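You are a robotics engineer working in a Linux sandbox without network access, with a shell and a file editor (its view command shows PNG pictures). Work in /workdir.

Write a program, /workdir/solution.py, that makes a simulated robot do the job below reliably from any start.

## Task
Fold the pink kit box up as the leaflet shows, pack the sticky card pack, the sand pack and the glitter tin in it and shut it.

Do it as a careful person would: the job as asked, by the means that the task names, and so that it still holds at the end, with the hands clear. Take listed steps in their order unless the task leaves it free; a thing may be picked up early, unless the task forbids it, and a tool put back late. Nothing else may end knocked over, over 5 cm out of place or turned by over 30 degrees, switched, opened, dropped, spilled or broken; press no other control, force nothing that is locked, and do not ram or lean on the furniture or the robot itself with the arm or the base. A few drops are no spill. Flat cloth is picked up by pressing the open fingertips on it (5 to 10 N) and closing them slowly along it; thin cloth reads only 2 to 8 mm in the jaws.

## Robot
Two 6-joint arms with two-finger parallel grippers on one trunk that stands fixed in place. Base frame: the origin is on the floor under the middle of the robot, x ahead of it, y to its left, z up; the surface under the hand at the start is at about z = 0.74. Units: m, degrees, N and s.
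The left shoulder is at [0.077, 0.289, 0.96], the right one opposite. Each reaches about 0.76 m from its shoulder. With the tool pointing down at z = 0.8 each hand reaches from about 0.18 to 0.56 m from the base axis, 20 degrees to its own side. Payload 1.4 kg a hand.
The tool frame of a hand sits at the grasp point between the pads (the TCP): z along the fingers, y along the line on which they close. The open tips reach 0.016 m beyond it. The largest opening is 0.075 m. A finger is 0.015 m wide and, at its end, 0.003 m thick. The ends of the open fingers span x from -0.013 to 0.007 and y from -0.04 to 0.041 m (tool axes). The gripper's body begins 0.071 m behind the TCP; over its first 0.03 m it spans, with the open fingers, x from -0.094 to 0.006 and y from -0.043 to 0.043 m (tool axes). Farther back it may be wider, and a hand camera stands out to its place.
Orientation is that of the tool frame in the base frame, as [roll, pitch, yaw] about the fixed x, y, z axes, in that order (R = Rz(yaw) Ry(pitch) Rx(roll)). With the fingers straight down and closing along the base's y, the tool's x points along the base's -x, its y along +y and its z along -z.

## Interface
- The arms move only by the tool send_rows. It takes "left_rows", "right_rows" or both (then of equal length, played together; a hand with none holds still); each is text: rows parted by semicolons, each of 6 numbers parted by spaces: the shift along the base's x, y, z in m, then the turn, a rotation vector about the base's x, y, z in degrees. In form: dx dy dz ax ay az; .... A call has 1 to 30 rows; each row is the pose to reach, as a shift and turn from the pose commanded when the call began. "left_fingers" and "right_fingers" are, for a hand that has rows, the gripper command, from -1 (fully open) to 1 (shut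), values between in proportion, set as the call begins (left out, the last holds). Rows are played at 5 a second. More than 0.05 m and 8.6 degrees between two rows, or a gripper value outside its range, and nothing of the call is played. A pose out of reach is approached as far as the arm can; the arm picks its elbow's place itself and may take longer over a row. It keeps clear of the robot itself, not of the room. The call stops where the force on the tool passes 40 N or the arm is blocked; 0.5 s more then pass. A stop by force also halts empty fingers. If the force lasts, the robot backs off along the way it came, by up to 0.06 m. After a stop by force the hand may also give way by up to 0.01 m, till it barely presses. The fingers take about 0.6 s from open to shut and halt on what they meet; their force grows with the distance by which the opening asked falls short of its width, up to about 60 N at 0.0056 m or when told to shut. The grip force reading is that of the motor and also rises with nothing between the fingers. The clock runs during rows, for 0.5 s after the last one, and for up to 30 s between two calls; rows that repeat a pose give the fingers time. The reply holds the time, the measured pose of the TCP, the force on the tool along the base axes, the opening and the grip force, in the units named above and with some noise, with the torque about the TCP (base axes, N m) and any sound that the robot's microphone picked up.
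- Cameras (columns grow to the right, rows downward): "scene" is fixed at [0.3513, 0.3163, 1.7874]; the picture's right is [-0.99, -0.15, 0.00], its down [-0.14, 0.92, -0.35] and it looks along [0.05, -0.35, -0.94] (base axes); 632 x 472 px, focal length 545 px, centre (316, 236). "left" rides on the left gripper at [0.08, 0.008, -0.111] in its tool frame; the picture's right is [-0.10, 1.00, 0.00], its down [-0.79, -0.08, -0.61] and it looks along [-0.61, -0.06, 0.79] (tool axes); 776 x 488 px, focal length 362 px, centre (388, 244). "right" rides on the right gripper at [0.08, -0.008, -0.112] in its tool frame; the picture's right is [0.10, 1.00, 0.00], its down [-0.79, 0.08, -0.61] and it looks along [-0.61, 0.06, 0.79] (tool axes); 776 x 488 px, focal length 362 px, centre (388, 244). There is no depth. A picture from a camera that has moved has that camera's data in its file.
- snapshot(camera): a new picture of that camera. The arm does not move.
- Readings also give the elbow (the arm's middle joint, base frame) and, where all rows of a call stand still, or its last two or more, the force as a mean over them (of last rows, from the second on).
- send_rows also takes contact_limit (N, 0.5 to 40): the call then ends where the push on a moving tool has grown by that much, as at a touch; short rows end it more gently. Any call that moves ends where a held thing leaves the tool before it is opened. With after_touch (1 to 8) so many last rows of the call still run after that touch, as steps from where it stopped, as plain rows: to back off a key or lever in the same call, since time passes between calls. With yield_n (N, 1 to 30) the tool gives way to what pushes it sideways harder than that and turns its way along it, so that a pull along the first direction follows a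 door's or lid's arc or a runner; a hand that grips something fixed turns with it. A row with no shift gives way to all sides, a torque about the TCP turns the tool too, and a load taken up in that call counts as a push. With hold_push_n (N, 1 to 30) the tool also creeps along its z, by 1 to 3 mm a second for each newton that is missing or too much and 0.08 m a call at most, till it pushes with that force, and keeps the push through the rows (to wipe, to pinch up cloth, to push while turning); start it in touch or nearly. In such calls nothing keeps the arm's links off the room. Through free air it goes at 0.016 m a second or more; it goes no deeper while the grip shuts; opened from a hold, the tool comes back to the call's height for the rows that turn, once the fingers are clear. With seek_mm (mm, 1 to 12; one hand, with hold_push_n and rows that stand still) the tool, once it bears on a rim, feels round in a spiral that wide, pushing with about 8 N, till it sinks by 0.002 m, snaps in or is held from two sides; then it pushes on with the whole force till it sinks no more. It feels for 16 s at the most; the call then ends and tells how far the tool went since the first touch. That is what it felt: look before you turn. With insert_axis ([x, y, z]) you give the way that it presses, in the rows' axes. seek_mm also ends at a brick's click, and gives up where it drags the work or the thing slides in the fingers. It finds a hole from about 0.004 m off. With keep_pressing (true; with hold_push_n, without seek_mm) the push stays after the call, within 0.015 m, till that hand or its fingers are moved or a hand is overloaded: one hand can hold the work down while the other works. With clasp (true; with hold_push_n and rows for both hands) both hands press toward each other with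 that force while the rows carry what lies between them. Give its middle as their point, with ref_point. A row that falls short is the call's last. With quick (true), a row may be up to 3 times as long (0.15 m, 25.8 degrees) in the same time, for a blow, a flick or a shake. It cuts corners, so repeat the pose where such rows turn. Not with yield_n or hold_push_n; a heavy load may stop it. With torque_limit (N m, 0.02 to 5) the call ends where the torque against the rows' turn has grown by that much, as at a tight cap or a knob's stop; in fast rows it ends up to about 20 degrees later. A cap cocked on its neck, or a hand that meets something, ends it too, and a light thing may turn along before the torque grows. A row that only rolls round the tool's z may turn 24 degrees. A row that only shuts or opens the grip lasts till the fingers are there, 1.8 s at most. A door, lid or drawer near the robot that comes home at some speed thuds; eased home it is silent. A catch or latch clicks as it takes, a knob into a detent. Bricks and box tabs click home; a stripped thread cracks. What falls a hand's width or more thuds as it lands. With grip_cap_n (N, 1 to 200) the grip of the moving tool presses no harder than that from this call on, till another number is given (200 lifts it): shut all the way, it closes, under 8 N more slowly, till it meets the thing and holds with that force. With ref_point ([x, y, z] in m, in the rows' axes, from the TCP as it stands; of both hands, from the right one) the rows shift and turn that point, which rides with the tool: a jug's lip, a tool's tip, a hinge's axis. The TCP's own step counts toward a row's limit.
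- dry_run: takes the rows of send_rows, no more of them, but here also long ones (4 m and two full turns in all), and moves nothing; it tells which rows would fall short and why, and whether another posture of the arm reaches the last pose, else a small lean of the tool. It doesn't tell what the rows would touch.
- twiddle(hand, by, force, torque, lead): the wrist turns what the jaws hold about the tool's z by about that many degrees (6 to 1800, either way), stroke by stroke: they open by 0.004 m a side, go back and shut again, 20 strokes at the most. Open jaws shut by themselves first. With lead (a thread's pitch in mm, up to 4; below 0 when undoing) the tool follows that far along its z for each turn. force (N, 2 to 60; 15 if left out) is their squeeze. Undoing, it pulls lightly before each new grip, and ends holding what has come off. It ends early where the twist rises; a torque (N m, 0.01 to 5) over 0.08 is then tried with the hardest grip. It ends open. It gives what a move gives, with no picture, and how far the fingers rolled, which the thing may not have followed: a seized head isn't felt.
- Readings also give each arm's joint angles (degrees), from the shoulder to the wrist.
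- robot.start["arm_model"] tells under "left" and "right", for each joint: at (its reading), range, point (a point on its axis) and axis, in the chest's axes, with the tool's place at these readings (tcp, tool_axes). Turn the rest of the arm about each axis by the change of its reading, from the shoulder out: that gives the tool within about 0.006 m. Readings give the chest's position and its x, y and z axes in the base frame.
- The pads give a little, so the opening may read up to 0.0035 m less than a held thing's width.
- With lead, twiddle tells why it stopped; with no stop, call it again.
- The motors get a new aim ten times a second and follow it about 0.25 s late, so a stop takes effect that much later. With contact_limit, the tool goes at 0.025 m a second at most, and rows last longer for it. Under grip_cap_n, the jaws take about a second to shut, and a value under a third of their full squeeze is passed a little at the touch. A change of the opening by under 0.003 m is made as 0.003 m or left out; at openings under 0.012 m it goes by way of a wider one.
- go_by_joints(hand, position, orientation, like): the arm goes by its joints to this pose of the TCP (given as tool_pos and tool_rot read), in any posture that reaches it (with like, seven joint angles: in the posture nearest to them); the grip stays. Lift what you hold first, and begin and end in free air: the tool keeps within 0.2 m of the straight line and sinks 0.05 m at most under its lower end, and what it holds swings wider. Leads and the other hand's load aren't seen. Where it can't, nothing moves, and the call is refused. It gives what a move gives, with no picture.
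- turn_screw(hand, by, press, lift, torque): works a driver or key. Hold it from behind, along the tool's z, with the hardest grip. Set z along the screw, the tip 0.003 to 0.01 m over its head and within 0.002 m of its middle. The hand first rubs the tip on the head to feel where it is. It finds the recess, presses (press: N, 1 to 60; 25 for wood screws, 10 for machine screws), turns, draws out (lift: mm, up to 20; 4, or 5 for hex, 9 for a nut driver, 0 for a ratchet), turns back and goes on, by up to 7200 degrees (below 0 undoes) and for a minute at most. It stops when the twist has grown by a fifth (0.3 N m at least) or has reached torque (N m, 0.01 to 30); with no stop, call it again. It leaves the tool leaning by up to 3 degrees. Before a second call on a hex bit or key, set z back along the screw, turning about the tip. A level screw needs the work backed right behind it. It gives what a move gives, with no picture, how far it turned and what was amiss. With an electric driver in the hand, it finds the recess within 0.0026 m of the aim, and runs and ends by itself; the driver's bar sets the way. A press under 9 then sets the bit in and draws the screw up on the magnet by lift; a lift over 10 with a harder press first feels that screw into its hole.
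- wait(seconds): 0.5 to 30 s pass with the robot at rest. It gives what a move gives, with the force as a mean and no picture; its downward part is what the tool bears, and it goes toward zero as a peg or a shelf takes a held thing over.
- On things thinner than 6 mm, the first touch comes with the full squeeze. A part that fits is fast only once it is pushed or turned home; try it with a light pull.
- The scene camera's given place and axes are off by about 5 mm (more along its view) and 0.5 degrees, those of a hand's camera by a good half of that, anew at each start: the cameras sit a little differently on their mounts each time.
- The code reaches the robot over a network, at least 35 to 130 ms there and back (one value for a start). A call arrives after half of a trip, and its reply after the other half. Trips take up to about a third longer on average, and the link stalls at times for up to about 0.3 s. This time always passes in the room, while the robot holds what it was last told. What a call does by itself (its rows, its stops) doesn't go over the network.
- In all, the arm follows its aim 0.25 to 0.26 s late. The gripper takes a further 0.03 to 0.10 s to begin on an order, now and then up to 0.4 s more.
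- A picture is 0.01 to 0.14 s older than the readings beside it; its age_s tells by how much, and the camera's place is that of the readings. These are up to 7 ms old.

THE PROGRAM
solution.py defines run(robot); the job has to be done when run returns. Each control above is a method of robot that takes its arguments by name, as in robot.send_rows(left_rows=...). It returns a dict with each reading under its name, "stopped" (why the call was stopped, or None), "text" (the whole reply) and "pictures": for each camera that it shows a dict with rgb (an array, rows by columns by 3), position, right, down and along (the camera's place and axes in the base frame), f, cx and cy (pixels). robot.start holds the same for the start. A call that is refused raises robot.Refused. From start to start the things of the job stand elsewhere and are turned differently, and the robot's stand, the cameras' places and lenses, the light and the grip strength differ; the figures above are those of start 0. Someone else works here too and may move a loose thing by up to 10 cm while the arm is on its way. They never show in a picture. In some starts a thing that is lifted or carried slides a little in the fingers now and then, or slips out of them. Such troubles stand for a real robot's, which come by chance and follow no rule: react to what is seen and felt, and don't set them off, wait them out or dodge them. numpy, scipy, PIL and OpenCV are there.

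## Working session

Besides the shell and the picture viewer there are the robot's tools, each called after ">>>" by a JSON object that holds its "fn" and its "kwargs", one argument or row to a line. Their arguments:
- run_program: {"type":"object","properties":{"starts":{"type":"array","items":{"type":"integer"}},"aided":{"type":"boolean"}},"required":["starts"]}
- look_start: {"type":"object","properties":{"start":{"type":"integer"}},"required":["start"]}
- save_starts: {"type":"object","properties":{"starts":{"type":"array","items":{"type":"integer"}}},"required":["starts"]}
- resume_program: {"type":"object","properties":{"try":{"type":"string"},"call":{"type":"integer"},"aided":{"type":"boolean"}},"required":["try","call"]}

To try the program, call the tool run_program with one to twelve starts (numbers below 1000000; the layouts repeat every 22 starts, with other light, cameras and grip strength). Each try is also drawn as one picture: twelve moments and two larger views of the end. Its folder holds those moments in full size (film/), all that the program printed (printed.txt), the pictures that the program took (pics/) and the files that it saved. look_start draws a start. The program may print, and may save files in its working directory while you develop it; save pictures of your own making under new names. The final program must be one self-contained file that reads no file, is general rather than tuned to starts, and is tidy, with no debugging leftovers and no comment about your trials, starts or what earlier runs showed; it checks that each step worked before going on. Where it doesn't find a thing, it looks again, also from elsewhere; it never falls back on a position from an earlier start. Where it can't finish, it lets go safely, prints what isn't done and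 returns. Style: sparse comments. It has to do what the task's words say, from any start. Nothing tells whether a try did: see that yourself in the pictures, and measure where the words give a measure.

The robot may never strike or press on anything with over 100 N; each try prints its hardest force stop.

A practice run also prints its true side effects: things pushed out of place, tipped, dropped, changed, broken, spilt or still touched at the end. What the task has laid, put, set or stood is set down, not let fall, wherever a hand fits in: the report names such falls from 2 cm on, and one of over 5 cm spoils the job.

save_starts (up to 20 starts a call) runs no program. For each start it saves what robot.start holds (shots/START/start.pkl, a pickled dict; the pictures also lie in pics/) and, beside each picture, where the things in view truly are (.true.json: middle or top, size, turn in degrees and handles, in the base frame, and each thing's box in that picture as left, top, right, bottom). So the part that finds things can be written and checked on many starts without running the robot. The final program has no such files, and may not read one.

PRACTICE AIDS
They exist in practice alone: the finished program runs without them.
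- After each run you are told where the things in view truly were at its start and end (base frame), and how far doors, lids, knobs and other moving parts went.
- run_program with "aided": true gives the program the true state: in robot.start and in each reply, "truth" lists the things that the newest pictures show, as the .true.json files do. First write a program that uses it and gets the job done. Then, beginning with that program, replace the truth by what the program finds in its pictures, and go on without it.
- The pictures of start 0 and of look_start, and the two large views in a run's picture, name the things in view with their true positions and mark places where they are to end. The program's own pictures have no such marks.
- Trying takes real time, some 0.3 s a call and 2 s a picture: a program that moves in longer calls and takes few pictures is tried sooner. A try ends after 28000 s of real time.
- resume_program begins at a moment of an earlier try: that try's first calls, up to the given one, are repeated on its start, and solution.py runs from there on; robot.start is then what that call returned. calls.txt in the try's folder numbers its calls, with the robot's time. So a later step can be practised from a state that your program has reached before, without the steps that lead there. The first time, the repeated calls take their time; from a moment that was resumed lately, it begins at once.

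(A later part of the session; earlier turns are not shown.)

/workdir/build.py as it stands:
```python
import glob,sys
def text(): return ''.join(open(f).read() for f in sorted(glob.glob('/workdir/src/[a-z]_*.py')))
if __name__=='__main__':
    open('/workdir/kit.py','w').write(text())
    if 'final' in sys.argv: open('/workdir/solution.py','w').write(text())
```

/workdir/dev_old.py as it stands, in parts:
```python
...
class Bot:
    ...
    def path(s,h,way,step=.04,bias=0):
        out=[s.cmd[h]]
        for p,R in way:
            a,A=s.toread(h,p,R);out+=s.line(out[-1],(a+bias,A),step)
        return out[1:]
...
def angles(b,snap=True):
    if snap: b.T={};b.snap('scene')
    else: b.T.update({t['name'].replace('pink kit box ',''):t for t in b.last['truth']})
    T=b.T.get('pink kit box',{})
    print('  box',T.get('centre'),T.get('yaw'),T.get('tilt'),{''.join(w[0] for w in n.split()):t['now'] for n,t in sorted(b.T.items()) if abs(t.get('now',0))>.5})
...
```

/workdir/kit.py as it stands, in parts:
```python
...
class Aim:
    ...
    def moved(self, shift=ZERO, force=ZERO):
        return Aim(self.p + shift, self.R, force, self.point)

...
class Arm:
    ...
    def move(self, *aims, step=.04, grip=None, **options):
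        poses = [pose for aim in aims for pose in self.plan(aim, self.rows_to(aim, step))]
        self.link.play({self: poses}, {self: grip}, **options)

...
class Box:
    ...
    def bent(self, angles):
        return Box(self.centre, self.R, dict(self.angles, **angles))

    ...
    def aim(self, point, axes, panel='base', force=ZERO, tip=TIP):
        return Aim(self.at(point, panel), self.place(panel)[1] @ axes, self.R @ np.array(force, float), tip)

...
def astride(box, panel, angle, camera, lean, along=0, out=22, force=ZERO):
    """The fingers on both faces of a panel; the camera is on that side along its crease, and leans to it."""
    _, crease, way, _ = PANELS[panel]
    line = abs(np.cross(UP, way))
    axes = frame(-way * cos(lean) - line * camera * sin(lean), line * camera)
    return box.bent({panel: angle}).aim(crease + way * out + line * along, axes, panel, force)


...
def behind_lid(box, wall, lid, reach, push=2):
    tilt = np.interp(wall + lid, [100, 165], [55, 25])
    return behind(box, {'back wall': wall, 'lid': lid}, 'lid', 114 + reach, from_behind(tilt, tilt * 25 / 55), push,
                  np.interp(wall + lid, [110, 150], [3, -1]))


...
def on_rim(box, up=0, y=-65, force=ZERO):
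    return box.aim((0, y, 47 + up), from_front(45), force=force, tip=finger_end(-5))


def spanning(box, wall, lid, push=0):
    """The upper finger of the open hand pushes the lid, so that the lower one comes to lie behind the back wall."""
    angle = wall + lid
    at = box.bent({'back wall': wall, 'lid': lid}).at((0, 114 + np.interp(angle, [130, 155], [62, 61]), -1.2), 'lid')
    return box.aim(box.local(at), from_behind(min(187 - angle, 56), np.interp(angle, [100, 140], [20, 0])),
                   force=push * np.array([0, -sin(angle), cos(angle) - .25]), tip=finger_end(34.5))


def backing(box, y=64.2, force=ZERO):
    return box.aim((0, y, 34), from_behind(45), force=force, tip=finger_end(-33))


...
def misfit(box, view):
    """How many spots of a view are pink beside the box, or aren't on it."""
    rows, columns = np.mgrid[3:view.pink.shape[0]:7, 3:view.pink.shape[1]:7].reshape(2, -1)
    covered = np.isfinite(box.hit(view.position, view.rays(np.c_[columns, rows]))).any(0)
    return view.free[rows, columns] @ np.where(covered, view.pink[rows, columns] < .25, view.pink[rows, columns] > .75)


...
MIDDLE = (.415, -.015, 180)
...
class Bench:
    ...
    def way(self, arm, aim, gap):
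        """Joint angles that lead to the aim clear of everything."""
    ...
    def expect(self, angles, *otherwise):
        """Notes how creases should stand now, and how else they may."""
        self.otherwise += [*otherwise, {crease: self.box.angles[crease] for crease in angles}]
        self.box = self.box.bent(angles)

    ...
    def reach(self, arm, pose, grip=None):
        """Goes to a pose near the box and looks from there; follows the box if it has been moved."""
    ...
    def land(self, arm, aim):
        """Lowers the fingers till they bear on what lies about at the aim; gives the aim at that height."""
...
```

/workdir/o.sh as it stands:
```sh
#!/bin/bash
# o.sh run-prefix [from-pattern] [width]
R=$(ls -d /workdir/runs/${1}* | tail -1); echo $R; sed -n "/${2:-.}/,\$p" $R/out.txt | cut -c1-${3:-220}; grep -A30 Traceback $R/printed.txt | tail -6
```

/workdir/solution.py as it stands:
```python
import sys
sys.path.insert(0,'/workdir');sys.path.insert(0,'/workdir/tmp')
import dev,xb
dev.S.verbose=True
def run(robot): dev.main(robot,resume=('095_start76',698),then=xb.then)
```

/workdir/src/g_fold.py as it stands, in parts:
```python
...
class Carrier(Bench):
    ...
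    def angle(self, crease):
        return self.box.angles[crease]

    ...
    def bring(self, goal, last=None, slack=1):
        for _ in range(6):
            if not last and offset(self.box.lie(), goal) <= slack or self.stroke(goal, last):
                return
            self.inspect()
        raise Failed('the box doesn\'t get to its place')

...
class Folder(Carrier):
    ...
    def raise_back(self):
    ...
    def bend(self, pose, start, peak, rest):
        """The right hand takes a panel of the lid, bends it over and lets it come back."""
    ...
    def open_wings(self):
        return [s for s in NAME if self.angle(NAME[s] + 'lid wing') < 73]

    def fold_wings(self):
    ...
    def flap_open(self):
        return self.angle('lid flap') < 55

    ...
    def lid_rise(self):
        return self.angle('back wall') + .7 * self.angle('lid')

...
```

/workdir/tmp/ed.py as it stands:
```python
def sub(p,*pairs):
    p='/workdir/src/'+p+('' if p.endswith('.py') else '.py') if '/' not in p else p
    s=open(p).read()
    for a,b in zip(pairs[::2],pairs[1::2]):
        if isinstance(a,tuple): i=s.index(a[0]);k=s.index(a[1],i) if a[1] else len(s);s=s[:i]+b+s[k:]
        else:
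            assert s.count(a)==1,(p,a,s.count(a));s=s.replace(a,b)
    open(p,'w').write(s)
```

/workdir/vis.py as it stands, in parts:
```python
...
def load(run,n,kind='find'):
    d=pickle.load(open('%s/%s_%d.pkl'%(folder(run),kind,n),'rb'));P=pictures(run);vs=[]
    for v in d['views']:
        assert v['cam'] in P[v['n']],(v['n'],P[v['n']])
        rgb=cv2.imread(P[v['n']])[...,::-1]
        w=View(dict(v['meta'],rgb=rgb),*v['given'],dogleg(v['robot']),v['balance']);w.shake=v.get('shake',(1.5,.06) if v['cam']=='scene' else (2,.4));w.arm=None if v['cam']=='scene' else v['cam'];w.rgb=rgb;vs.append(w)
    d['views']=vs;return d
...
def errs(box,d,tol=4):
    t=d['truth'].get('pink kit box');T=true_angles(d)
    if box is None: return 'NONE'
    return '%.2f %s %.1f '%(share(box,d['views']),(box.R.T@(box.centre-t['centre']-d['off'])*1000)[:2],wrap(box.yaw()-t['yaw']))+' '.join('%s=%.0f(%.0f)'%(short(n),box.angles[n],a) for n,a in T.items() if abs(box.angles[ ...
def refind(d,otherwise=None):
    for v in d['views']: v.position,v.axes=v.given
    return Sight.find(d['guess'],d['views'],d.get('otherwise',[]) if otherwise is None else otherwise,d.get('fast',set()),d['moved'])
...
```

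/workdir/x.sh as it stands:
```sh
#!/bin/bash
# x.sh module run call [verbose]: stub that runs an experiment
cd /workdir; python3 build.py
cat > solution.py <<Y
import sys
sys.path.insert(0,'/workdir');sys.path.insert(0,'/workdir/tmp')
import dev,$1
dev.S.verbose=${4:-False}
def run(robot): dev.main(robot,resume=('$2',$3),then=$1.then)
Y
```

View /workdir/runs/098_start76/film.png

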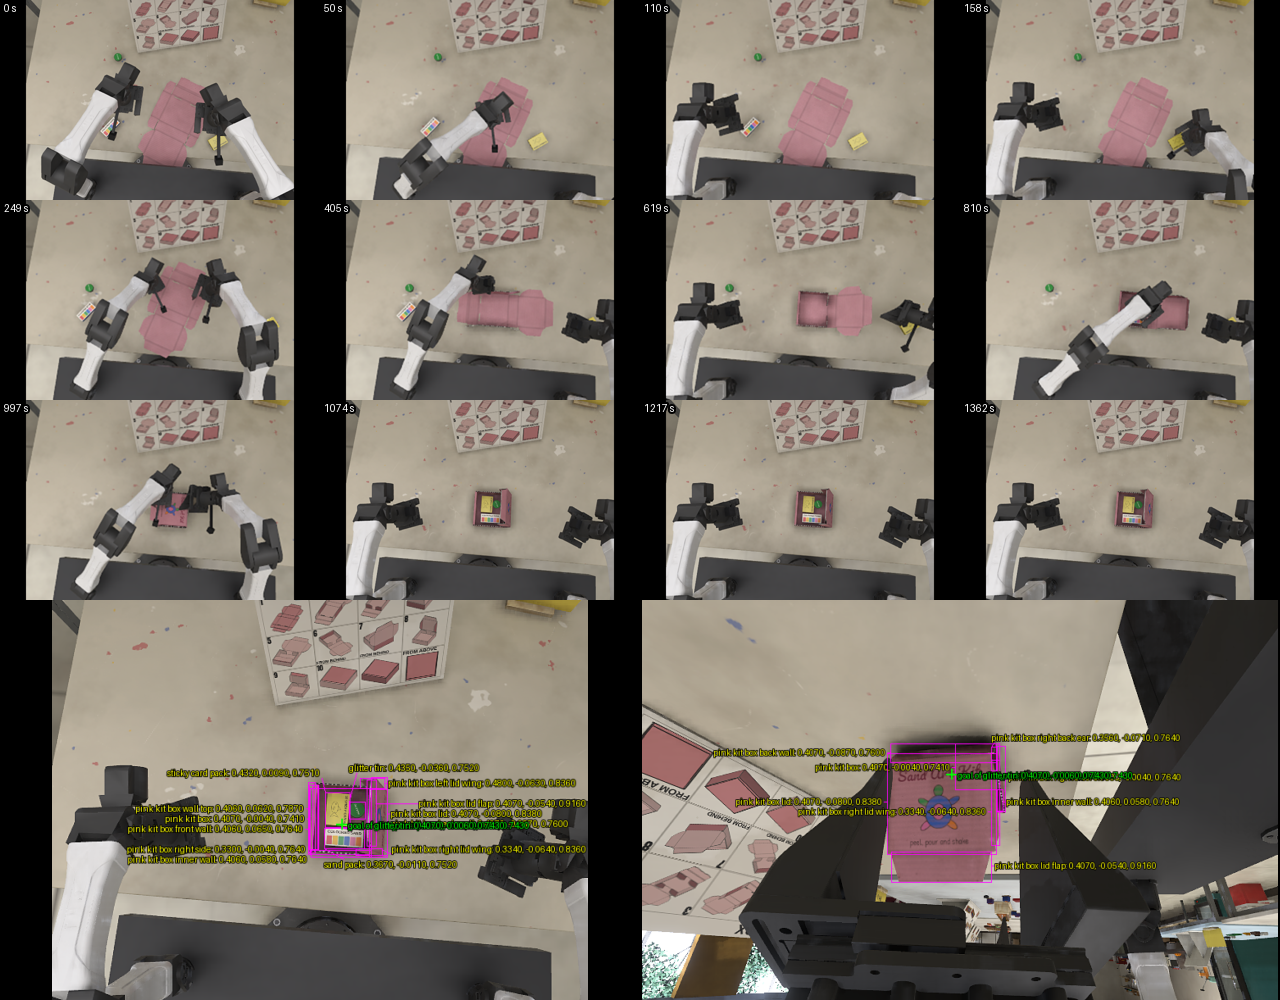

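```bash
cd /workdir && cat vis.py | head -50; ls runs/098_start76/*.pkl | tr '\n' ' ' | sed 's#runs/098_start76/##g'; grep -n "lid flap\|'back wall'" src/*.py | cut -c1-170
```

```text
import sys,pickle,glob,os,re
sys.path.insert(0,'/workdir')
from kit import *
np.set_printoptions(precision=1,suppress=True,linewidth=250)
def short(n): return ''.join(w[0] for w in n.split())
def folder(run): return glob.glob('/workdir/runs/%s*'%run)[0]
def pictures(run):
    R=folder(run);ns=[int(l.split()[0]) for l in open(R+'/calls.txt') if l.strip().endswith('snapshot')]
    fs=sorted([f for f in glob.glob(R+'/pics/*.png') if not os.path.basename(f).startswith('000')],key=lambda f:int(os.path.basename(f).split('_')[0]))
    return dict(zip(ns[::-1],fs[::-1]))
def dogleg(r):
    r=r.copy()
    for a in np.split(r,2):
        if norm(a[-7]-a[-6])<1e-6: a[-12:-6]=a[-12]+np.linspace(0,1,6)[:,None]*(turn(unit(np.cross(a[-6]-a[-1],a[-12]-a[-6]))*13.8)@unit(a[-6]-a[-12])*.21)
    return r
def load(run,n,kind='find'):
    d=pickle.load(open('%s/%s_%d.pkl'%(folder(run),kind,n),'rb'));P=pictures(run);vs=[]
    for v in d['views']:
        assert v['cam'] in P[v['n']],(v['n'],P[v['n']])
        rgb=cv2.imread(P[v['n']])[...,::-1]
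        w=View(dict(v['meta'],rgb=rgb),*v['given'],dogleg(v['robot']),v['balance']);w.shake=v.get('shake',(1.5,.06) if v['cam']=='scene' else (2,.4));w.arm=None if v['cam']=='scene' else v['cam'];w.rgb=rgb;vs.append(w)
    d['views']=vs;return d
def true_angles(d): return {n:t['now'] for n,t in d['truth'].items() if n in CREASES}
def draw(box,views,out='/workdir/tmp/a.png',scale=1.0,crop=True):
    ims=[]
    for v in views:
        k=2;im=cv2.resize(v.rgb[...,::-1],None,fx=k,fy=k,interpolation=cv2.INTER_CUBIC);im=np.clip(im*1.4,0,255).astype('u1');im[cv2.resize(v.free,None,fx=k,fy=k)<.5]//=2
        r=Rims(box,v)
        for p,m in zip(r.pixel,r.matched()): cv2.circle(im,tuple(int(x) for x in (p+.5)*k),2,(0,255,0) if m else (255,0,0),-1)
        if crop and len(r.pixel):
            a=np.maximum(r.pixel.min(0)*k-50,0).astype(int);b=(r.pixel.max(0)*k+50).astype(int);im=im[a[1]:b[1],a[0]:b[0]]
        ims.append(cv2.resize(im,None,fx=480*scale/im.shape[0],fy=480*scale/im.shape[0],interpolation=cv2.INTER_AREA))
    h=min(i.shape[0] for i in ims);cv2.imwrite(out,np.hstack([i[:h] for i in ims]))
def errs(box,d,tol=4):
    t=d['truth'].get('pink kit box');T=true_angles(d)
    if box is None: return 'NONE'
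    return '%.2f %s %.1f '%(share(box,d['views']),(box.R.T@(box.centre-t['centre']-d['off'])*1000)[:2],wrap(box.yaw()-t['yaw']))+' '.join('%s=%.0f(%.0f)'%(short(n),box.angles[n],a) for n,a in T.items() if abs(box.angles[n]-a)>tol)
def refind(d,otherwise=None):
    for v in d['views']: v.position,v.axes=v.given
    return Sight.find(d['guess'],d['views'],d.get('otherwise',[]) if otherwise is None else otherwise,d.get('fast',set()),d['moved'])
if __name__=='__main__':
    d=load(sys.argv[1],int(sys.argv[2]));b=refind(d);print(errs(b,d));draw(b or d['guess'],d['views'],scale=float(sys.argv[3]) if len(sys.argv)>3 else 1)
find_701.pkl find_709.pkl find_715.pkl find_742.pkl find_745.pkl find_753.pkl find_759.pkl find_786.pkl find_789.pkl find_797.pkl find_803.pkl find_824.pkl find_827.pkl find_844.pkl find_846.pkl find_854.pkl find_860.pkl find_887.pkl find_890.pkl find_898.pkl find_904.pkl find_931.pkl find_934.pkl find_951.pkl find_953.pkl find_961.pkl find_967.pkl find_993.pkl state_699.pkl state_743.pkl state_787.pkl state_825.pkl state_888.pkl state_932.pkl src/b_box.py:21:        'back wall': ('base', (0, 69), (0, 1), mirrored([(76.5, 69), (76.5, 114)])),
src/b_box.py:22:        'lid': ('back wall', (0, 114), (0, 1), mirrored([(72.2, 114), (72.2, 242)])),
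src/b_box.py:23:        'lid flap': ('lid', (0, 242), (0, 1), mirrored([(66.8, 242), (55.4, 277.8)]))}
src/d_poses.py:29:    return box.tipped(NAME[-s] + 'side', angle).bent({'back wall': angle / 3.6})
src/d_poses.py:81:    return behind(box, {'back wall': wall, 'lid': lid}, 'lid', 114 + reach, from_behind(tilt, tilt * 25 / 55), push,
src/d_poses.py:110:    return astride(box.bent({'back wall': wall}), 'lid flap', angle, 1, 30, 0, 19)
src/d_poses.py:124:    at = box.bent({'back wall': wall, 'lid': lid}).at((0, 114 + np.interp(angle, [130, 155], [62, 61]), -1.2), 'lid')
src/d_poses.py:136:    aim = box.bent({'back wall': wall, 'lid': angle - wall}).aim(
src/e_sight.py:25:    options = [box.bent({'back wall': wall, 'lid': lid}) for wall, lid in product(range(2, 91, 11), repeat=2)]
src/e_sight.py:129:                  4 if crease == 'back wall' and box.angles[crease] > 10 else 1.5 for crease in CREASES]
src/g_fold.py:143:            lift = 6 if self.angle('back wall') > 20 else 14
src/g_fold.py:187:                             SPINS if self.angle('back wall') < 16 else (0,))
src/g_fold.py:442:        self.expect({'back wall': 36, 'lid': 2})
src/g_fold.py:463:        if self.angle('back wall') < 16:
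src/g_fold.py:473:        return self.angle('lid flap') < 55
src/g_fold.py:476:        if self.angle('back wall') < 16:
src/g_fold.py:479:        self.bend(lambda angle: on_flap(self.box, np.interp(angle, [0, 90], [self.angle('back wall'), 20]), angle),
src/g_fold.py:480:                  self.angle('lid flap'), 122, 70)
src/g_fold.py:481:        self.expect({'lid flap': 69, 'back wall': 28})
src/g_fold.py:485:        return self.angle('back wall') + .7 * self.angle('lid')
src/g_fold.py:507:        self.expect({'back wall': 90, 'lid': 45})
src/g_fold.py:521:        self.expect({'back wall': 89, 'lid': 90, 'lid flap': 91, 'wall top': 89, 'inner wall': 90})
src/g_fold.py:545:        self.expect({'back wall': 89, 'lid': 91})
src/g_fold.py:550:        return 180 - self.angle('back wall') - self.angle('lid')
src/g_fold.py:553:        return self.angle('back wall') > 72 and self.lid_gap() < 11
src/h_pack.py:240:            ('raise the back wall', self.raise_back, lambda: self.angle('back wall') < 20, 3),
```

```bash
cd /workdir && cat > tmp/e3.py <<'E'
import sys;sys.path.insert(0,'/workdir/tmp')
from ed import sub
sub('e_sight',
('''    """The back wall and the lid as''', "\n\ndef doubtful"),
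'''    """The back wall, the lid and its flap as they best explain where the views are pink."""
    options = [box.bent({'back wall': wall, 'lid': lid, 'lid flap': flap})
               for wall, lid, flap in product(range(2, 91, 11), range(2, 91, 11), (0, 35, 70))]
    return min(options, key=lambda option: sum(misfit(option, view) for view in views))
''')
E
python3 tmp/e3.py; python3 build.py; cat > tmp/rf.py <<'E'
import sys,time;sys.path.insert(0,'/workdir')
from vis import *
for a in sys.argv[1:]:
    r,n=a.split(':');d=load(r,int(n));t=time.time();b=refind(d)
    print(a,errs(b,d),'|',b and '%.0f %.0f %.0f'%tuple(b.angles[c] for c in('back wall','lid','lid flap')),'%.1fs'%(time.time()-t),flush=True)
E
python3 tmp/rf.py 098:742 098:786 098:824 098:887 098:931 098:993 097:700 097:737 097:751 096:738 096:752 095_start72:700 095_start72:714 095_start61:705 095_start64:752
```

```text
098:742 0.97 [-2.5  1.2] 0.2  | 50 52 27 7.1s
098:786 0.96 [-3.4  0.2] -0.1 llw=92(88) | 53 54 22 6.5s
098:824 0.98 [-1.9  0.1] -0.3 llw=92(88) | 53 56 -4 7.5s
098:887 0.98 [-2.1  0.1] -0.7 llw=92(88) | 51 55 -1 7.3s
098:931 0.98 [-2.5 -0.6] -0.2 llw=93(88) | 52 56 -2 7.6s
098:993 0.97 [-1.5 -0.4] 0.0 llw=93(88) | 54 55 -1 7.4s
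097:700 0.98 [-1.1  0.9] -0.2 l=25(29) | 53 25 71 7.0s
097:737 0.98 [-1.7 -0.6] -0.8 wt=89(80) iw=90(98) | 84 92 91 6.5s
097:751 0.99 [-1.6 -1.4] -0.2 wt=89(80) iw=90(98) lf=91(86) | 85 92 91 7.2s
096:738 0.83 [-0.6 -0.9] -0.5 bw=2(9) wt=89(80) iw=90(99) l=26(21) llw=89(70) | 2 26 69 7.2s
096:752 0.86 [-0.3 -0.6] -0.2 bw=4(9) wt=89(80) iw=90(99) llw=89(70) | 4 25 69 7.6s
095_start72:700 0.96 [-2.3 -0.4] -0.3 iw=90(99) wt=89(80) bw=99(90) l=79(90) | 99 79 91 7.9s
095_start72:714 0.98 [-2.8 -0.1] 0.2 iw=90(99) wt=89(80) bw=81(90) | 81 95 91 7.6s
095_start61:705 0.98 [-1.6  1. ] -0.1 wt=89(83) iw=90(96) bw=92(87) l=86(94) lf=91(86) | 92 86 91 7.5s
095_start64:752 0.98 [-1.9 -0.5] 0.1 wt=89(79) iw=90(100) | 87 90 91 7.7s
```

```bash
cd /workdir && cat > tmp/e4.py <<'E'
import sys;sys.path.insert(0,'/workdir/tmp')
from ed import sub
sub('g_fold',
("    def fold_flap(self):", "    def lid_rise"),
'''    def pin(self):
        """The left hand holds the box down by the top of its front wall."""
        self.bring(MIDDLE)
        self.reach(self.left, lambda: on_rim(self.box, 40), 10)
        self.left.move(self.land(self.left, on_rim(self.box)).moved(force=self.box.R @ [0, 5, -20]))

    def fold_flap(self):
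        if self.lid_rise() < 16:
            return self.raise_back()
        self.pin()
        start = self.angle('lid flap')
        self.bend(lambda angle: on_flap(self.box, np.interp(angle, [start, 90], [0, 1]), angle), start, 122, 70)
        self.expect({'lid flap': 69, 'back wall': 28, **{'lid': 25} * 0})
        self.left.move(self.left.aim.moved(), self.left.aim.back(50))

''',
("""        self.bring(MIDDLE)
        self.reach(arm, lambda: on_rim(self.box, 40), 10)""", "        held = arm.aim\n\n        def under_lid"),
"        self.pin()\n",
"""        backer.move(*[spanning(box, *angles, 4) for angles in ((60, 8), (75, 12), (90, 16), (90, 32), (90, 45))], step=.012, grip=66)
""", """        backer.move(*[spanning(box, wall, max(lid, self.angle('lid')), 4)
                      for wall, lid in ((60, 8), (75, 12), (90, 16), (90, 32), (90, 45))], step=.012, grip=66)
""",
", **{'lid': 25} * 0})", ", 'lid': self.angle('lid') / 2})")
sub('d_poses',
("def on_flap(", "\n\ndef finger_end"),
'''def on_flap(box, opened, angle):
    """The fingers on the flap, with the lid drawn back by this part of the way."""
    back = {crease: box.angles[crease] + (goal - box.angles[crease]) * opened for crease, goal in (('back wall', 20), ('lid', 2))}
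    return astride(box.bent(back), 'lid flap', angle, 1, 30, 0, 19)
''')
E
python3 tmp/e4.py; python3 build.py; grep -n "def bend" -A14 src/g_fold.py; for r in 095_start61 095_start76 095_start83; do awk '/=== #[0-9]+ fold_flap/,/=== #[0-9]+ pack/' runs/$r/out.txt | cut -c1-170; done
```

```text
446:    def bend(self, pose, start, peak, rest):
447-        """The right hand takes a panel of the lid, bends it over and lets it come back."""
448-        arm = self.right
449-        self.reach(arm, lambda: pose(start).back(50), 32 if start < 45 else 18)
450-        arm.move(pose(start).back(35))
451-        arm.move(pose(start), step=.02)
452-        arm.settle()
453-        self.pinch(arm)
454-        arm.move(*map(pose, np.linspace(start, peak, 12)[1:]))
455-        self.link.wait(2.5)
456-        arm.move(*map(pose, np.linspace(peak, rest, 5)))
457-        self.release(arm, 24, 45)
458-
459-    def open_wings(self):
460-        return [s for s in NAME if self.angle(NAME[s] + 'lid wing') < 73]
=== #511 fold_flap  t=788 real=1090 [492 61 172]
#513 look l 0.98 moved[3 -1] -0.1 err[-1 0] -0  
#520 carry:1557>stroke L e[3 0 -2] F[-1 -1 2] g8.9 BOX=[417 -15 745 179 1]
#521 settle:381>carry L e[-1 1 -1] F[0 -1 6] g8.9 BOX=[422 -17 748 -180 1]
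#523 carry:1560>stroke L e[1 1 -1] F[0 0 1] g8.9 BOX=[421 -17 743 -180 0]
#524 hold_at:1624>fold_flap L e[1 1 -2] F[0 0 -2] g8.9 l=1
#527 look rl 0.88 moved[2 2] 0.0 err[1 1] 0  
#532 grip:384>pinch R e[-1 1 0] F[-1 -1 0] g1.9 lf=-1
#533 bend:1866>fold_flap R e[-2 -2 -2] F[1 1 1] g1.9 bw=18 lf=122
#535 bend:1868>fold_flap R e[-1 1 -1] F[4 0 9] g1.9 bw=21 lf=71
#537 grip:384>release R e[-1 -1 0] F[6 -1 10] g24.1 bw=23 lf=69
#546 look slr 0.98 moved[-4 2] -0.4 err[-2 1] -0  
=== #547 pack  t=842 real=1179 [416 -18 180]
=== #517 fold_flap  t=721 real=1031 [489 63 171]
#519 look l 0.94 moved[-1 1] 0.7 err[-3 0] 1  
#525 take:1586>stroke L e[0 1 2] F[0 -1 -5] g8.6 BOX=[487 61 746 172 0]
#526 carry:1557>stroke L e[1 -3 -3] F[0 0 -6] g8.6 BOX=[410 -12 745 180 1]
#527 settle:381>carry L e[0 0 -3] F[0 -1 2] g8.6 BOX=[413 -14 747 -180 1]
#528 settle:381>carry L e[-2 1 2] F[0 0 -3] g8.6 BOX=[414 -16 751 180 1]
#529 carry:1560>stroke L e[1 -2 -1] F[0 1 -1] g8.6 BOX=[410 -14 743 179 0]
#533 look rl 0.90 moved[0 -3] -0.8 err[-3 -2] 0  
#538 grip:384>pinch R e[-1 0 0] F[0 0 0] g2.0 lf=-2
#539 bend:1866>fold_flap R e[-1 -1 0] F[1 -1 1] g2.0 bw=17 lf=121
#541 bend:1868>fold_flap R e[0 3 -1] F[3 -1 6] g2.0 bw=20 lf=70
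#543 grip:384>release R e[0 3 -1] F[3 -2 6] g24.2 bw=22 lf=68
#552 look slr 0.99 moved[1 3] -0.2 err[-1 0] 0  
=== #553 pack  t=772 real=1111 [414 -15 179]
=== #523 fold_flap  t=745 real=1066 [493 62 172]
#524 go:1276>reach L e[-4 5 5] F[0 -1 -30] g29.7
#525 look l 0.97 moved[3 0] 0.1 err[0 1] 0  
#526 take:1582>stroke L e[2 2 2] F[-1 -1 -19] g29.7
#532 carry:1557>stroke L e[6 -3 -2] F[-2 -1 13] g8.7 BOX=[414 -15 747 180 1]
#533 settle:381>carry L e[0 0 -1] F[0 -1 7] g8.7 BOX=[420 -17 749 180 1]
#534 carry:1560>stroke L e[2 -1 -1] F[-1 -1 10] g8.7 BOX=[419 -16 743 -180 1]
#538 look rl 0.91 moved[3 0] 0.1 err[1 2] 0  
#544 bend:1866>fold_flap R e[-1 -3 -4] F[2 -1 4] g2.0 bw=17 lf=122
#546 bend:1868>fold_flap R e[1 3 -2] F[5 0 10] g2.0 BOX=[418 -20 742 180 0] lf=73
#548 grip:384>release R e[1 0 -2] F[7 -1 14] g24.0 lf=68
#549 release:1336>bend R e[-7 1 -1] F[12 -2 17] g24.0
#553 go:1276>rest L e[1 -1 0] F[0 -1 0] g29.7 bw=23
#557 look slr 0.99 moved[-2 2] -0.2 err[-2 1] -0  
=== #558 pack  t=795 real=1145 [414 -17 180]
```

```bash
cd /workdir && python3 mock.py '[5]' && ./x.sh xb 095_start76 698 True
```

```text
5 [  0.47   0.08 131.  ] [] [359, 2227] 22s sa:l(0, 0) st:r(0, 12) gl:l(180, 0) lever(l 1 1 0) l1(43 11 75)5 l1(43 11 120)3 r-1(42 -2 180)4 r-1(42 -2 180)0 l0(42 -2 180)0 l0(48 -1 148)3 l0(49 6 172)3 l0(42 -2 180)3 st:r(0, 12) sa:l(0, 0) gl:l(30, 24)
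```

>>> {"fn": "resume_program", "kwargs": {
  "try": "095_start76",
  "call": 698,
  "aided": true
}}

```text
start 76: the program ran to its end; ended at 1265 s after 213 calls; force stops 3, the hardest at 48 N; side effects: none; picture: runs/099_start76/film.png
truly, at the start (base frame, m): pink kit box middle [0.395, -0.048, 0.741], turned 69.0 degrees; sticky card pack middle [0.284, -0.226, 0.748], turned 124.0 degrees; pink kit box inside top [0.393, -0.048, 0.743], turned 69.0 degrees; sand pack middle [0.308, 0.267, 0.749], turned -37.0 degrees; glitter tin middle [0.645, 0.271, 0.749], turned -159.0 degrees; pink kit box right back ear middle [0.346, 0.077, 0.741], turned to 0.0 degrees (shut 90.0, open 0.0); pink kit box left back ear middle [0.274, -0.107, 0.741], turned to 0.0 degrees (shut 90.0, open 0.0); pink kit box left side middle [0.359, -0.141, 0.741], turned to -0.0 degrees (shut 90.0, open 0.0); pink kit box right lid wing middle [0.259, 0.1, 0.741], turned to 0.0 degrees (shut 90.0, open 0.0); pink kit box right side middle [0.431, 0.044, 0.741], turned to -0.0 degrees (shut 90.0, open 0.0); pink kit box back wall middle [0.31, -0.015, 0.741], turned to -0.0 degrees (shut 90.0, open 0.0); pink kit box left lid wing middle [0.194, -0.065, 0.741], turned to 0.0 degrees (shut 90.0, open 0.0); pink kit box left front ear middle [0.447, -0.175, 0.741], turned to -0.0 degrees (shut 90.0, open 0.0); pink kit box lid middle [0.229, 0.017, 0.741], turned to -0.0 degrees (shut 90.0, open 0.0); pink kit box front wall middle [0.481, -0.082, 0.741], turned to -0.0 degrees (shut 90.0, open 0.0); pink kit box wall top middle [0.505, -0.091, 0.741], turned to -0.0 degrees (shut 90.0, open 0.0)
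truly, at the end (base frame, m): pink kit box middle [0.417, 0.002, 0.741], turned 174.0 degrees; sticky card pack middle [0.443, 0.012, 0.751], turned 174.0 degrees; pink kit box inside top [0.417, 0.0, 0.743], turned 174.0 degrees; sand pack middle [0.375, -0.003, 0.752], turned -95.0 degrees; glitter tin middle [0.442, -0.034, 0.752], turned -162.0 degrees; pink kit box lid flap middle [0.401, -0.154, 0.879], turned to 67.8 degrees (shut 90.0, open 0.0); pink kit box right lid wing middle [0.331, -0.117, 0.817], turned to 87.4 degrees (shut 90.0, open 0.0); pink kit box lid middle [0.402, -0.139, 0.808], turned to 53.6 degrees (shut 90.0, open 0.0); pink kit box left lid wing middle [0.476, -0.133, 0.817], turned to 87.8 degrees (shut 90.0, open 0.0); pink kit box wall top middle [0.424, 0.067, 0.787], turned to 89.3 degrees (shut 90.0, open 0.0); pink kit box back wall middle [0.408, -0.089, 0.746], turned to 10.7 degrees (shut 90.0, open 0.0); pink kit box right back ear middle [0.359, -0.058, 0.764], turned to 89.9 degrees (shut 90.0, open 0.0); pink kit box front wall middle [0.425, 0.071, 0.764], turned to 89.3 degrees (shut 90.0, open 0.0); pink kit box inner wall middle [0.424, 0.064, 0.764], turned to 89.8 degrees (shut 90.0, open 0.0); pink kit box left back ear middle [0.461, -0.068, 0.764], turned to 91.8 degrees (shut 90.0, open 0.0); pink kit box right side middle [0.341, 0.01, 0.764], turned to 89.2 degrees (shut 90.0, open 0.0)
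truly, parts that move: pink kit box right back ear turns from 90 (shut) to 0 (open) degrees: 0 at the start, 0 to 93.4 on the way, 89.9 at the end; pink kit box left back ear turns from 90 (shut) to 0 (open) degrees: 0 at the start, 0 to 94.7 on the way, 91.8 at the end; pink kit box left side turns from 90 (shut) to 0 (open) degrees: -0 at the start, -0 to 89.2 on the way, 89.2 at the end; pink kit box right lid wing turns from 90 (shut) to 0 (open) degrees: 0 at the start, 0 to 87.5 on the way, 87.4 at the end; pink kit box right side turns from 90 (shut) to 0 (open) degrees: -0 at the start, -0 to 89.2 on the way, 89.2 at the end; pink kit box back wall turns from 90 (shut) to 0 (open) degrees: -0 at the start, -0 to 90.6 on the way, 10.7 at the end; pink kit box left lid wing turns from 90 (shut) to 0 (open) degrees: 0 at the start, 0 to 87.9 on the way, 87.8 at the end; pink kit box left front ear turns from 90 (shut) to 0 (open) degrees: -0 at the start, -0 to 90.8 on the way, 89.6 at the end
Trouble: stopped in row 13 (right hand): the force on the tool passed its limit at 48 N (the readings are from after the stop); the commanded pose is now the measured one
Trouble: stopped in row 12 (right hand): the force on the tool passed its limit at 48 N (the readings are from after the stop); the commanded pose is now the measured one
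Trouble: stopped in row 11 (right hand): the force on the tool passed its limit at 44 N (the readings are from after the stop); the commanded pose is now the measured one
```

```bash
cd /workdir && ./o.sh 099 | cut -c1-170 | grep -vE "press_home|land:|go:" | tail -n +22 | head -90
```

```text
#736 shut:1959 R e[-4 0 -2] F[1 0 0] g66.3
#737 shut:1960 L e[-4 -3 -4] F[1 0 6] g42.1 BOX=[408 1 741 -180 0] sp=[368 -7 752 -89 0] gt=[435 -40 752 -157 0] lbe=89 bw=85 l=73 lf=25
#742 look slr 0.97 moved[-5 -3] 0.8 err[-3 0] 0 l+5 lf-12 6.7s 
#743 
=== #743 shut  t=1020 real=103 [413 1 -180]
#745 look l 0.90 moved[0 2] 0.5 err[-3 2] 1 lf-11 l+5  
#750 pin:1909>fold_flap L e[2 3 0] F[0 1 -18] g10.9
#753 look rl 0.88 moved[0 3] -0.6 err[-2 4] -0 lf-15  
#754 bend:1880>fold_flap R e[1 2 0] F[-1 1 -5] g32.4
#755 bend:1881>fold_flap R e[4 3 -1] F[-1 -1 0] g32.4
#757 grip:384>pinch R e[0 1 0] F[0 -1 3] g2.0 lf=18
#758 bend:1884>fold_flap R e[-1 -4 -6] F[2 -1 5] g2.0 bw=0 l=26 lf=115
#759 bend:1885>fold_flap
#760 bend:1886>fold_flap R e[-1 -5 -3] F[3 0 6] g2.0 BOX=[408 -3 741 -179 0] sp=[368 -11 752 -89 0] gt=[435 -44 753 -157 0] l=35 lf=64
#761 release:1352>bend R e[-1 -6 -2] F[1 1 3] g2.0
#762 grip:384>release R e[1 0 -1] F[0 0 0] g24.2
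#763 release:1354>bend R e[-2 -2 -2] F[3 -1 6] g24.2
#764 fold_flap:1918>shut L e[-5 -1 -3] F[2 1 0] g10.1 bw=13
#769 look slr 0.99 moved[-1 -1] 0.3 err[-3 0] -1 6.6s 
#770 
=== #770 shut  t=1069 real=177 [413 -3 -180]
#772 look l 0.96 moved[0 4] 1.1 err[-2 4] 0  
#775 settle:381>land L e[-1 0 -2] F[0 0 2] g10.1 scp=[433 7 751 180 0]
#777 pin:1909>shut L e[1 3 0] F[0 3 -19] g10.9
#780 look rl 0.96 moved[2 -1] -0.8 err[-1 1] -0  
#781 shut:1938 R e[4 -2 1] F[-2 -3 -1] g0.0 bw=30 l=55
#782 shut:1939 R e[5 33 26] F[-19 -85 -26] g69.8 q[9 34 120 -4 36 32] miss[ -5.7  -7.2  14.1 -16.2  -4.6   7.5] BOX=[412 2 741 178 0] scp=[437 14 751 178 0] sp=[372 -4 75
!!! FAILED  stopped in row 13 (right hand): the force on the tool passed its limit at 48 N (the readings are from after the stop); the commanded pose is now the measured 
#784 grip:384>let_go L e[2 1 -1] F[-1 -2 2] g32.4
#787 grip:384>let_go R e[0 -1 2] F[0 1 0] g74.9 l=98 lf=101
#790 anchor:455>rest
#792 anchor:455>rest
#795 look slr 0.93 moved[-3 -10] -5.2 err[1 2] -1 lf-28 l-8 bw+8  
#796 
=== #796 shut  t=1106 real=230 [414 4 175]
#798 look l 0.94 moved[-4 -2] 1.0 err[-3 0] 0 lf-28  
#799 take:1600>stroke L e[4 -2 0] F[-1 0 4] g29.6
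#800 take:1601>stroke L e[2 -2 0] F[0 1 2] g29.6
#803 grip:384>pinch L e[0 0 -1] F[0 0 3] g8.6
#804 take:1604>stroke L e[-1 0 -1] F[0 0 4] g8.6
#805 carry:1575>stroke L e[-1 -3 -1] F[0 1 1] g8.6 BOX=[409 -12 756 179 1] scp=[434 0 765 179 1] sp=[369 -19 766 -90 1] gt=[436 -45 766 -157 1]
#807 settle:381>carry L e[2 -2 -1] F[0 1 5] g8.6 sp=[368 -22 765 -89 1]
#808 carry:1578>stroke L e[2 -2 0] F[0 1 -1] g8.6 BOX=[408 -13 742 180 1] scp=[433 -1 752 179 1] sp=[368 -21 753 -90 1] gt=[436 -46 753 -157 1]
#809 release:1352>stroke L e[0 -1 -2] F[0 0 4] g8.6
#810 grip:384>release L e[0 -1 -2] F[0 0 4] g25.7
#811 release:1354>stroke L e[-3 3 -2] F[1 -1 4] g25.7
#815 look slr 0.95 moved[4 -1] -0.5 err[0 -1] -1 lf-27  
#817 look l 0.88 moved[-2 5] 0.7 err[-2 4] 0 lf-27  
#821 pin:1909>fold_flap L e[3 3 1] F[-1 3 -19] g8.6
#824 look rl 0.84 moved[-4 -4] -1.5 err[-5 -2] -0 lf-26  
#825 bend:1880>fold_flap R e[0 -3 0] F[1 1 2] g31.6
#826 bend:1881>fold_flap R e[4 1 -1] F[-2 0 -1] g31.6
#829 grip:384>pinch R e[0 3 2] F[-2 0 -3] g2.0 l=61 lf=39
#830 bend:1884>fold_flap R e[-1 -4 -3] F[1 1 3] g2.0 scp=[434 -4 751 179 0] sp=[369 -24 752 -90 0] bw=0 l=25 lf=117
#831 bend:1885>fold_flap gt=[437 -49 752 -157 0]
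#832 bend:1886>fold_flap R e[2 0 -1] F[-1 1 -1] g2.0 l=35 lf=70
#833 release:1352>bend R e[2 0 0] F[-2 1 -3] g2.0
#834 grip:384>release R e[1 -1 0] F[-2 1 -2] g24.2 lf=66
#835 release:1354>bend R e[-4 -3 0] F[3 1 3] g24.2
#836 fold_flap:1918>shut L e[-5 0 -2] F[2 0 1] g9.4 bw=6
#841 look slr 0.96 moved[4 3] 0.2 err[-1 0] -0 lf-8 l+10 bw-8 6.8s 
#842 
=== #842 shut  t=1173 real=321 [412 -17 179]
#844 look l 0.93 moved[-1 3] 0.3 err[-2 3] 0 lf-8 bw-7 l+10  
#849 pin:1909>shut L e[1 1 -4] F[0 0 -15] g10.1 gt=[437 -52 752 -158 0]
#852 look rl 0.93 moved[0 -1] -0.8 err[-2 -1] -1 lf-8 l+6  
#853 shut:1938 R e[6 -3 2] F[-1 1 2] g0.0 bw=28 l=59
#854 shut:1939 R e[6 31 25] F[-16 -81 -26] g67.1 q[8 34 120 -1 36 29] miss[ -5.4  -6.   11.1 -11.6  -5.2   3.8] BOX=[419 -6 741 175 0] scp=[445 5 751 175 0] sp=[378 -10 7
!!! FAILED  stopped in row 12 (right hand): the force on the tool passed its limit at 48 N (the readings are from after the stop); the commanded pose is now the measured 
#856 grip:384>let_go L e[3 1 -2] F[-1 -3 3] g32.0 BOX=[421 -3 741 174 0] sp=[379 -6 752 -96 0] lf=114
#859 grip:384>let_go R e[0 -2 2] F[0 2 0] g74.9 bw=3 l=93 lf=107
#862 anchor:455>rest
#864 anchor:455>rest
#867 look slr 0.95 moved[8 -17] -21.0 err[-3 -1] 0 lf-9  
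#868 
=== #868 shut  t=1210 real=373 [405 -2 157]
#870 look l 0.94 moved[-1 -1] 0.4 err[-4 -2] 1 lf-9  
#871 take:1600>stroke L e[5 -3 -1] F[-1 1 4] g28.9
#872 take:1601>stroke L e[3 -2 -1] F[0 1 2] g28.9
#875 grip:384>pinch L e[-1 -1 1] F[0 0 -2] g9.0
#876 take:1604>stroke L e[0 -1 0] F[0 0 4] g9.0 scp=[429 3 751 158 0]
#877 carry:1575>stroke L e[2 -4 -2] F[0 1 2] g9.0 BOX=[408 -9 752 179 1] scp=[433 3 762 179 1] sp=[367 -17 762 -90 1] gt=[436 -42 762 -157 1]
#878 settle:381>carry L e[-1 -2 0] F[0 1 1] g9.0 BOX=[411 -11 754 -179 1] scp=[436 2 763 -179 1] sp=[370 -20 764 -88 1] gt=[439 -44 764 -155 1]
#879 settle:381>carry L e[-1 0 1] F[0 1 -3] g9.0 BOX=[411 -14 756 -180 1] scp=[436 -1 765 -180 1]
#880 carry:1578>stroke L e[2 -1 0] F[-1 0 0] g8.6 BOX=[408 -13 742 180 0] scp=[433 0 752 180 0] sp=[367 -21 753 -89 0] gt=[436 -45 753 -156 0]
#881 release:1352>stroke L e[1 0 0] F[0 0 2] g9.0
#882 grip:384>release L e[2 1 -1] F[-1 -1 4] g25.7
#883 release:1354>stroke L e[-3 2 -1] F[1 -1 2] g25.7
#887 look slr 0.98 moved[3 -2] -0.4 err[-1 -1] -0 lf-4  
#889 look l 0.97 moved[0 4] 0.7 err[-1 2] 0  
```

```bash
cd /workdir && cat > tmp/e5.py <<'E'
import sys;sys.path.insert(0,'/workdir/tmp')
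from ed import sub
sub('g_fold',
("    def shut(self):", "        self.expect({'back wall': 90, 'lid': 45})"),
'''    def stand_lid(self):
        """The right hand pushes the lid up, or the wall under it if it is creased already, and stays behind the wall."""
        arm = self.right

        def pushing():
            low = np.clip(self.lid_rise() - 14, 8, 35)
            if self.angle('lid') < 35:
                return [behind_lid(self.box, low, 0, 112, 0),
                        *[behind_lid(self.box, *angles, 112) for angles in ((35, 6), (50, 10), (62, 12))]]
            low = np.clip(self.angle('back wall') - 15, 10, 35)
            path = [behind_lid(self.box, wall, 0, -7, 4) for wall in np.linspace(low + 8, 88, 7)]
            return [behind_lid(self.box, low, 0, 20, 0), *path, path[-1].back(45)]
        self.reach(arm, lambda: pushing()[0].back(50), 0)
        arm.move(*pushing(), step=.025)
        arm.move(*[spanning(self.box, wall, max(lid, self.angle('lid')), 4)
                   for wall, lid in ((60, 8), (75, 12), (90, 16), (90, 32), (90, 45))], step=.012, grip=66)
        arm.move(backing(self.box, force=[0, -2, -4]), step=.008)
        self.expect({'back wall': 90, 'lid': 45})

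    def shut(self):
        if self.lid_rise() < 13:
            return self.raise_back()
        if self.open_wings():
            return self.fold_wings()
        if self.flap_open():
            return self.fold_flap()
        arm, backer, self.pressed = self.left, self.right, False
        self.pin()
        self.stand_lid()
        box = self.box
@@''',
"@@        self.expect({'back wall': 90, 'lid': 45})\n", "",
"arm.move(held.moved(), on_rim(box, 10)", "arm.move(arm.aim.moved(), on_rim(box, 10)",
", 'lid': self.angle('lid') / 2})", "})")
E
python3 tmp/e5.py; python3 build.py; sed -n '/def stand_lid/,/def press_home/p' src/g_fold.py
```

```text
    def stand_lid(self):
        """The right hand pushes the lid up, or the wall under it if it is creased already, and stays behind the wall."""
        arm = self.right

        def pushing():
            low = np.clip(self.lid_rise() - 14, 8, 35)
            if self.angle('lid') < 35:
                return [behind_lid(self.box, low, 0, 112, 0),
                        *[behind_lid(self.box, *angles, 112) for angles in ((35, 6), (50, 10), (62, 12))]]
            low = np.clip(self.angle('back wall') - 15, 10, 35)
            path = [behind_lid(self.box, wall, 0, -7, 4) for wall in np.linspace(low + 8, 88, 7)]
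            return [behind_lid(self.box, low, 0, 20, 0), *path, path[-1].back(45)]
        self.reach(arm, lambda: pushing()[0].back(50), 0)
        arm.move(*pushing(), step=.025)
        arm.move(*[spanning(self.box, wall, max(lid, self.angle('lid')), 4)
                   for wall, lid in ((60, 8), (75, 12), (90, 16), (90, 32), (90, 45))], step=.012, grip=66)
        arm.move(backing(self.box, force=[0, -2, -4]), step=.008)
        self.expect({'back wall': 90, 'lid': 45})

    def shut(self):
        if self.lid_rise() < 13:
            return self.raise_back()
        if self.open_wings():
            return self.fold_wings()
        if self.flap_open():
            return self.fold_flap()
        arm, backer, self.pressed = self.left, self.right, False
        self.pin()
        self.stand_lid()
        box = self.box
        arm.move(arm.aim.moved(), on_rim(box, 10), on_rim(box, 14, -105), step=.015)
        above = tucking(box, 90, 135, 22, -9)
        arm.move(above.moved(box.R @ [0, -.07, .02]), grip=42)
        self.look(arm, moved=5)
        box, backed = self.box, backer.aim
        above = tucking(box, 90, 135, 22, -9)
        arm.move(above.lifted(20))
        arm.move(above, tucking(box, 89, 157, 20), step=.01)
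        arm.settle()
        for angle, beyond, push in ((157, 8, 2), (157, 2, 4), (157, -4, 5), (162, -5, 5), (167, -5, 5), (168, 14, 0)):
            aim = tucking(box, 88, angle, beyond, push=push)
            self.link.together((arm, backer), [(aim if push else aim.pressing(3), backed.moved(force=box.R[:, 1] * -max(push, 1)))], .006)
        self.box = Box(box.at((0, -7, 0)), box.R, box.angles)
        self.expect({'back wall': 89, 'lid': 90, 'lid flap': 91, 'wall top': 89, 'inner wall': 90})
        arm.move(on_lid(self.box, 14, 22).pressing(3), step=.005)
        self.press_home(22)
        backer.move(backing(box, 84), backing(box, 84).back(50))
        arm.move(on_lid(self.box, 50, 22), step=.015)

    def press_home(self, finger):
```

```bash
cd /workdir && python3 mock.py '[5]' '(5,11)' ; ./x.sh xb 095_start76 698 True
```

```text
5 [  0.47   0.08 131.  ] [] [230, 1402] 33s l1(43 11 75)5 l1(43 11 90)1 
  FAIL a pose is out of the right hand's reach raise_back:1867>hold_at:1641>bring:1634>stroke:1620>take:1597>scoop:1591>move:368>rows_to:354>solve:317 raise_back 24s r-1(43 -1 165)5 r-1(43 -1 165)0 l0(42 -2 180)1 l0(48 -1 148)3 l0(49 6 172)4 l1(42 -2 180)3 st:r(0, 12) sa:l(0, 0) gl:l(0, 24)
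```

>>> {"fn": "resume_program", "kwargs": {
  "try": "095_start76",
  "call": 698,
  "aided": true
}}

```text
start 76: the program ran to its end; ended at 1184 s after 150 calls; force stops 0; side effects: none; picture: runs/100_start76/film.png
truly, at the start (base frame, m): pink kit box middle [0.395, -0.048, 0.741], turned 69.0 degrees; sticky card pack middle [0.284, -0.226, 0.748], turned 124.0 degrees; pink kit box inside top [0.393, -0.048, 0.743], turned 69.0 degrees; sand pack middle [0.308, 0.267, 0.749], turned -37.0 degrees; glitter tin middle [0.645, 0.271, 0.749], turned -159.0 degrees; pink kit box right back ear middle [0.346, 0.077, 0.741], turned to 0.0 degrees (shut 90.0, open 0.0); pink kit box left back ear middle [0.274, -0.107, 0.741], turned to 0.0 degrees (shut 90.0, open 0.0); pink kit box left side middle [0.359, -0.141, 0.741], turned to -0.0 degrees (shut 90.0, open 0.0); pink kit box right lid wing middle [0.259, 0.1, 0.741], turned to 0.0 degrees (shut 90.0, open 0.0); pink kit box right side middle [0.431, 0.044, 0.741], turned to -0.0 degrees (shut 90.0, open 0.0); pink kit box back wall middle [0.31, -0.015, 0.741], turned to -0.0 degrees (shut 90.0, open 0.0); pink kit box left lid wing middle [0.194, -0.065, 0.741], turned to 0.0 degrees (shut 90.0, open 0.0); pink kit box left front ear middle [0.447, -0.175, 0.741], turned to -0.0 degrees (shut 90.0, open 0.0); pink kit box lid middle [0.229, 0.017, 0.741], turned to -0.0 degrees (shut 90.0, open 0.0); pink kit box front wall middle [0.481, -0.082, 0.741], turned to -0.0 degrees (shut 90.0, open 0.0); pink kit box wall top middle [0.505, -0.091, 0.741], turned to -0.0 degrees (shut 90.0, open 0.0)
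truly, at the end (base frame, m): pink kit box inside top [0.407, 0.004, 0.743], turned -177.0 degrees; pink kit box wall top middle [0.404, 0.071, 0.787], turned to 89.4 degrees (shut 90.0, open 0.0); pink kit box front wall middle [0.404, 0.075, 0.764], turned to 89.3 degrees (shut 90.0, open 0.0); pink kit box inner wall middle [0.404, 0.067, 0.764], turned to 89.7 degrees (shut 90.0, open 0.0); pink kit box lid flap middle [0.404, 0.063, 0.763], turned to 84.7 degrees (shut 90.0, open 0.0); pink kit box back wall middle [0.411, -0.065, 0.764], turned to 87.3 degrees (shut 90.0, open 0.0); pink kit box right lid wing middle [0.335, -0.003, 0.767], turned to 87.6 degrees (shut 90.0, open 0.0); pink kit box right side middle [0.331, 0.002, 0.764], turned to 89.6 degrees (shut 90.0, open 0.0); pink kit box lid middle [0.408, -0.002, 0.784], turned to 94.9 degrees (shut 90.0, open 0.0); pink kit box left side middle [0.484, 0.009, 0.764], turned to 89.6 degrees (shut 90.0, open 0.0)
truly, parts that move: pink kit box right back ear turns from 90 (shut) to 0 (open) degrees: 0 at the start, 0 to 91 on the way, 89.4 at the end; pink kit box left back ear turns from 90 (shut) to 0 (open) degrees: 0 at the start, 0 to 91.5 on the way, 89.8 at the end; pink kit box left side turns from 90 (shut) to 0 (open) degrees: -0 at the start, -0 to 89.6 on the way, 89.6 at the end; pink kit box right lid wing turns from 90 (shut) to 0 (open) degrees: 0 at the start, 0 to 87.6 on the way, 87.6 at the end; pink kit box right side turns from 90 (shut) to 0 (open) degrees: -0 at the start, -0 to 89.6 on the way, 89.6 at the end; pink kit box back wall turns from 90 (shut) to 0 (open) degrees: -0 at the start, -0 to 90.6 on the way, 87.3 at the end; pink kit box left lid wing turns from 90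 (shut) to 0 (open) degrees: 0 at the start, 0 to 87.8 on the way, 87.7 at the end; pink kit box left front ear turns from 90 (shut) to 0 (open) degrees: -0 at the start, -0 to 90.1 on the way, 89.6 at the end
```

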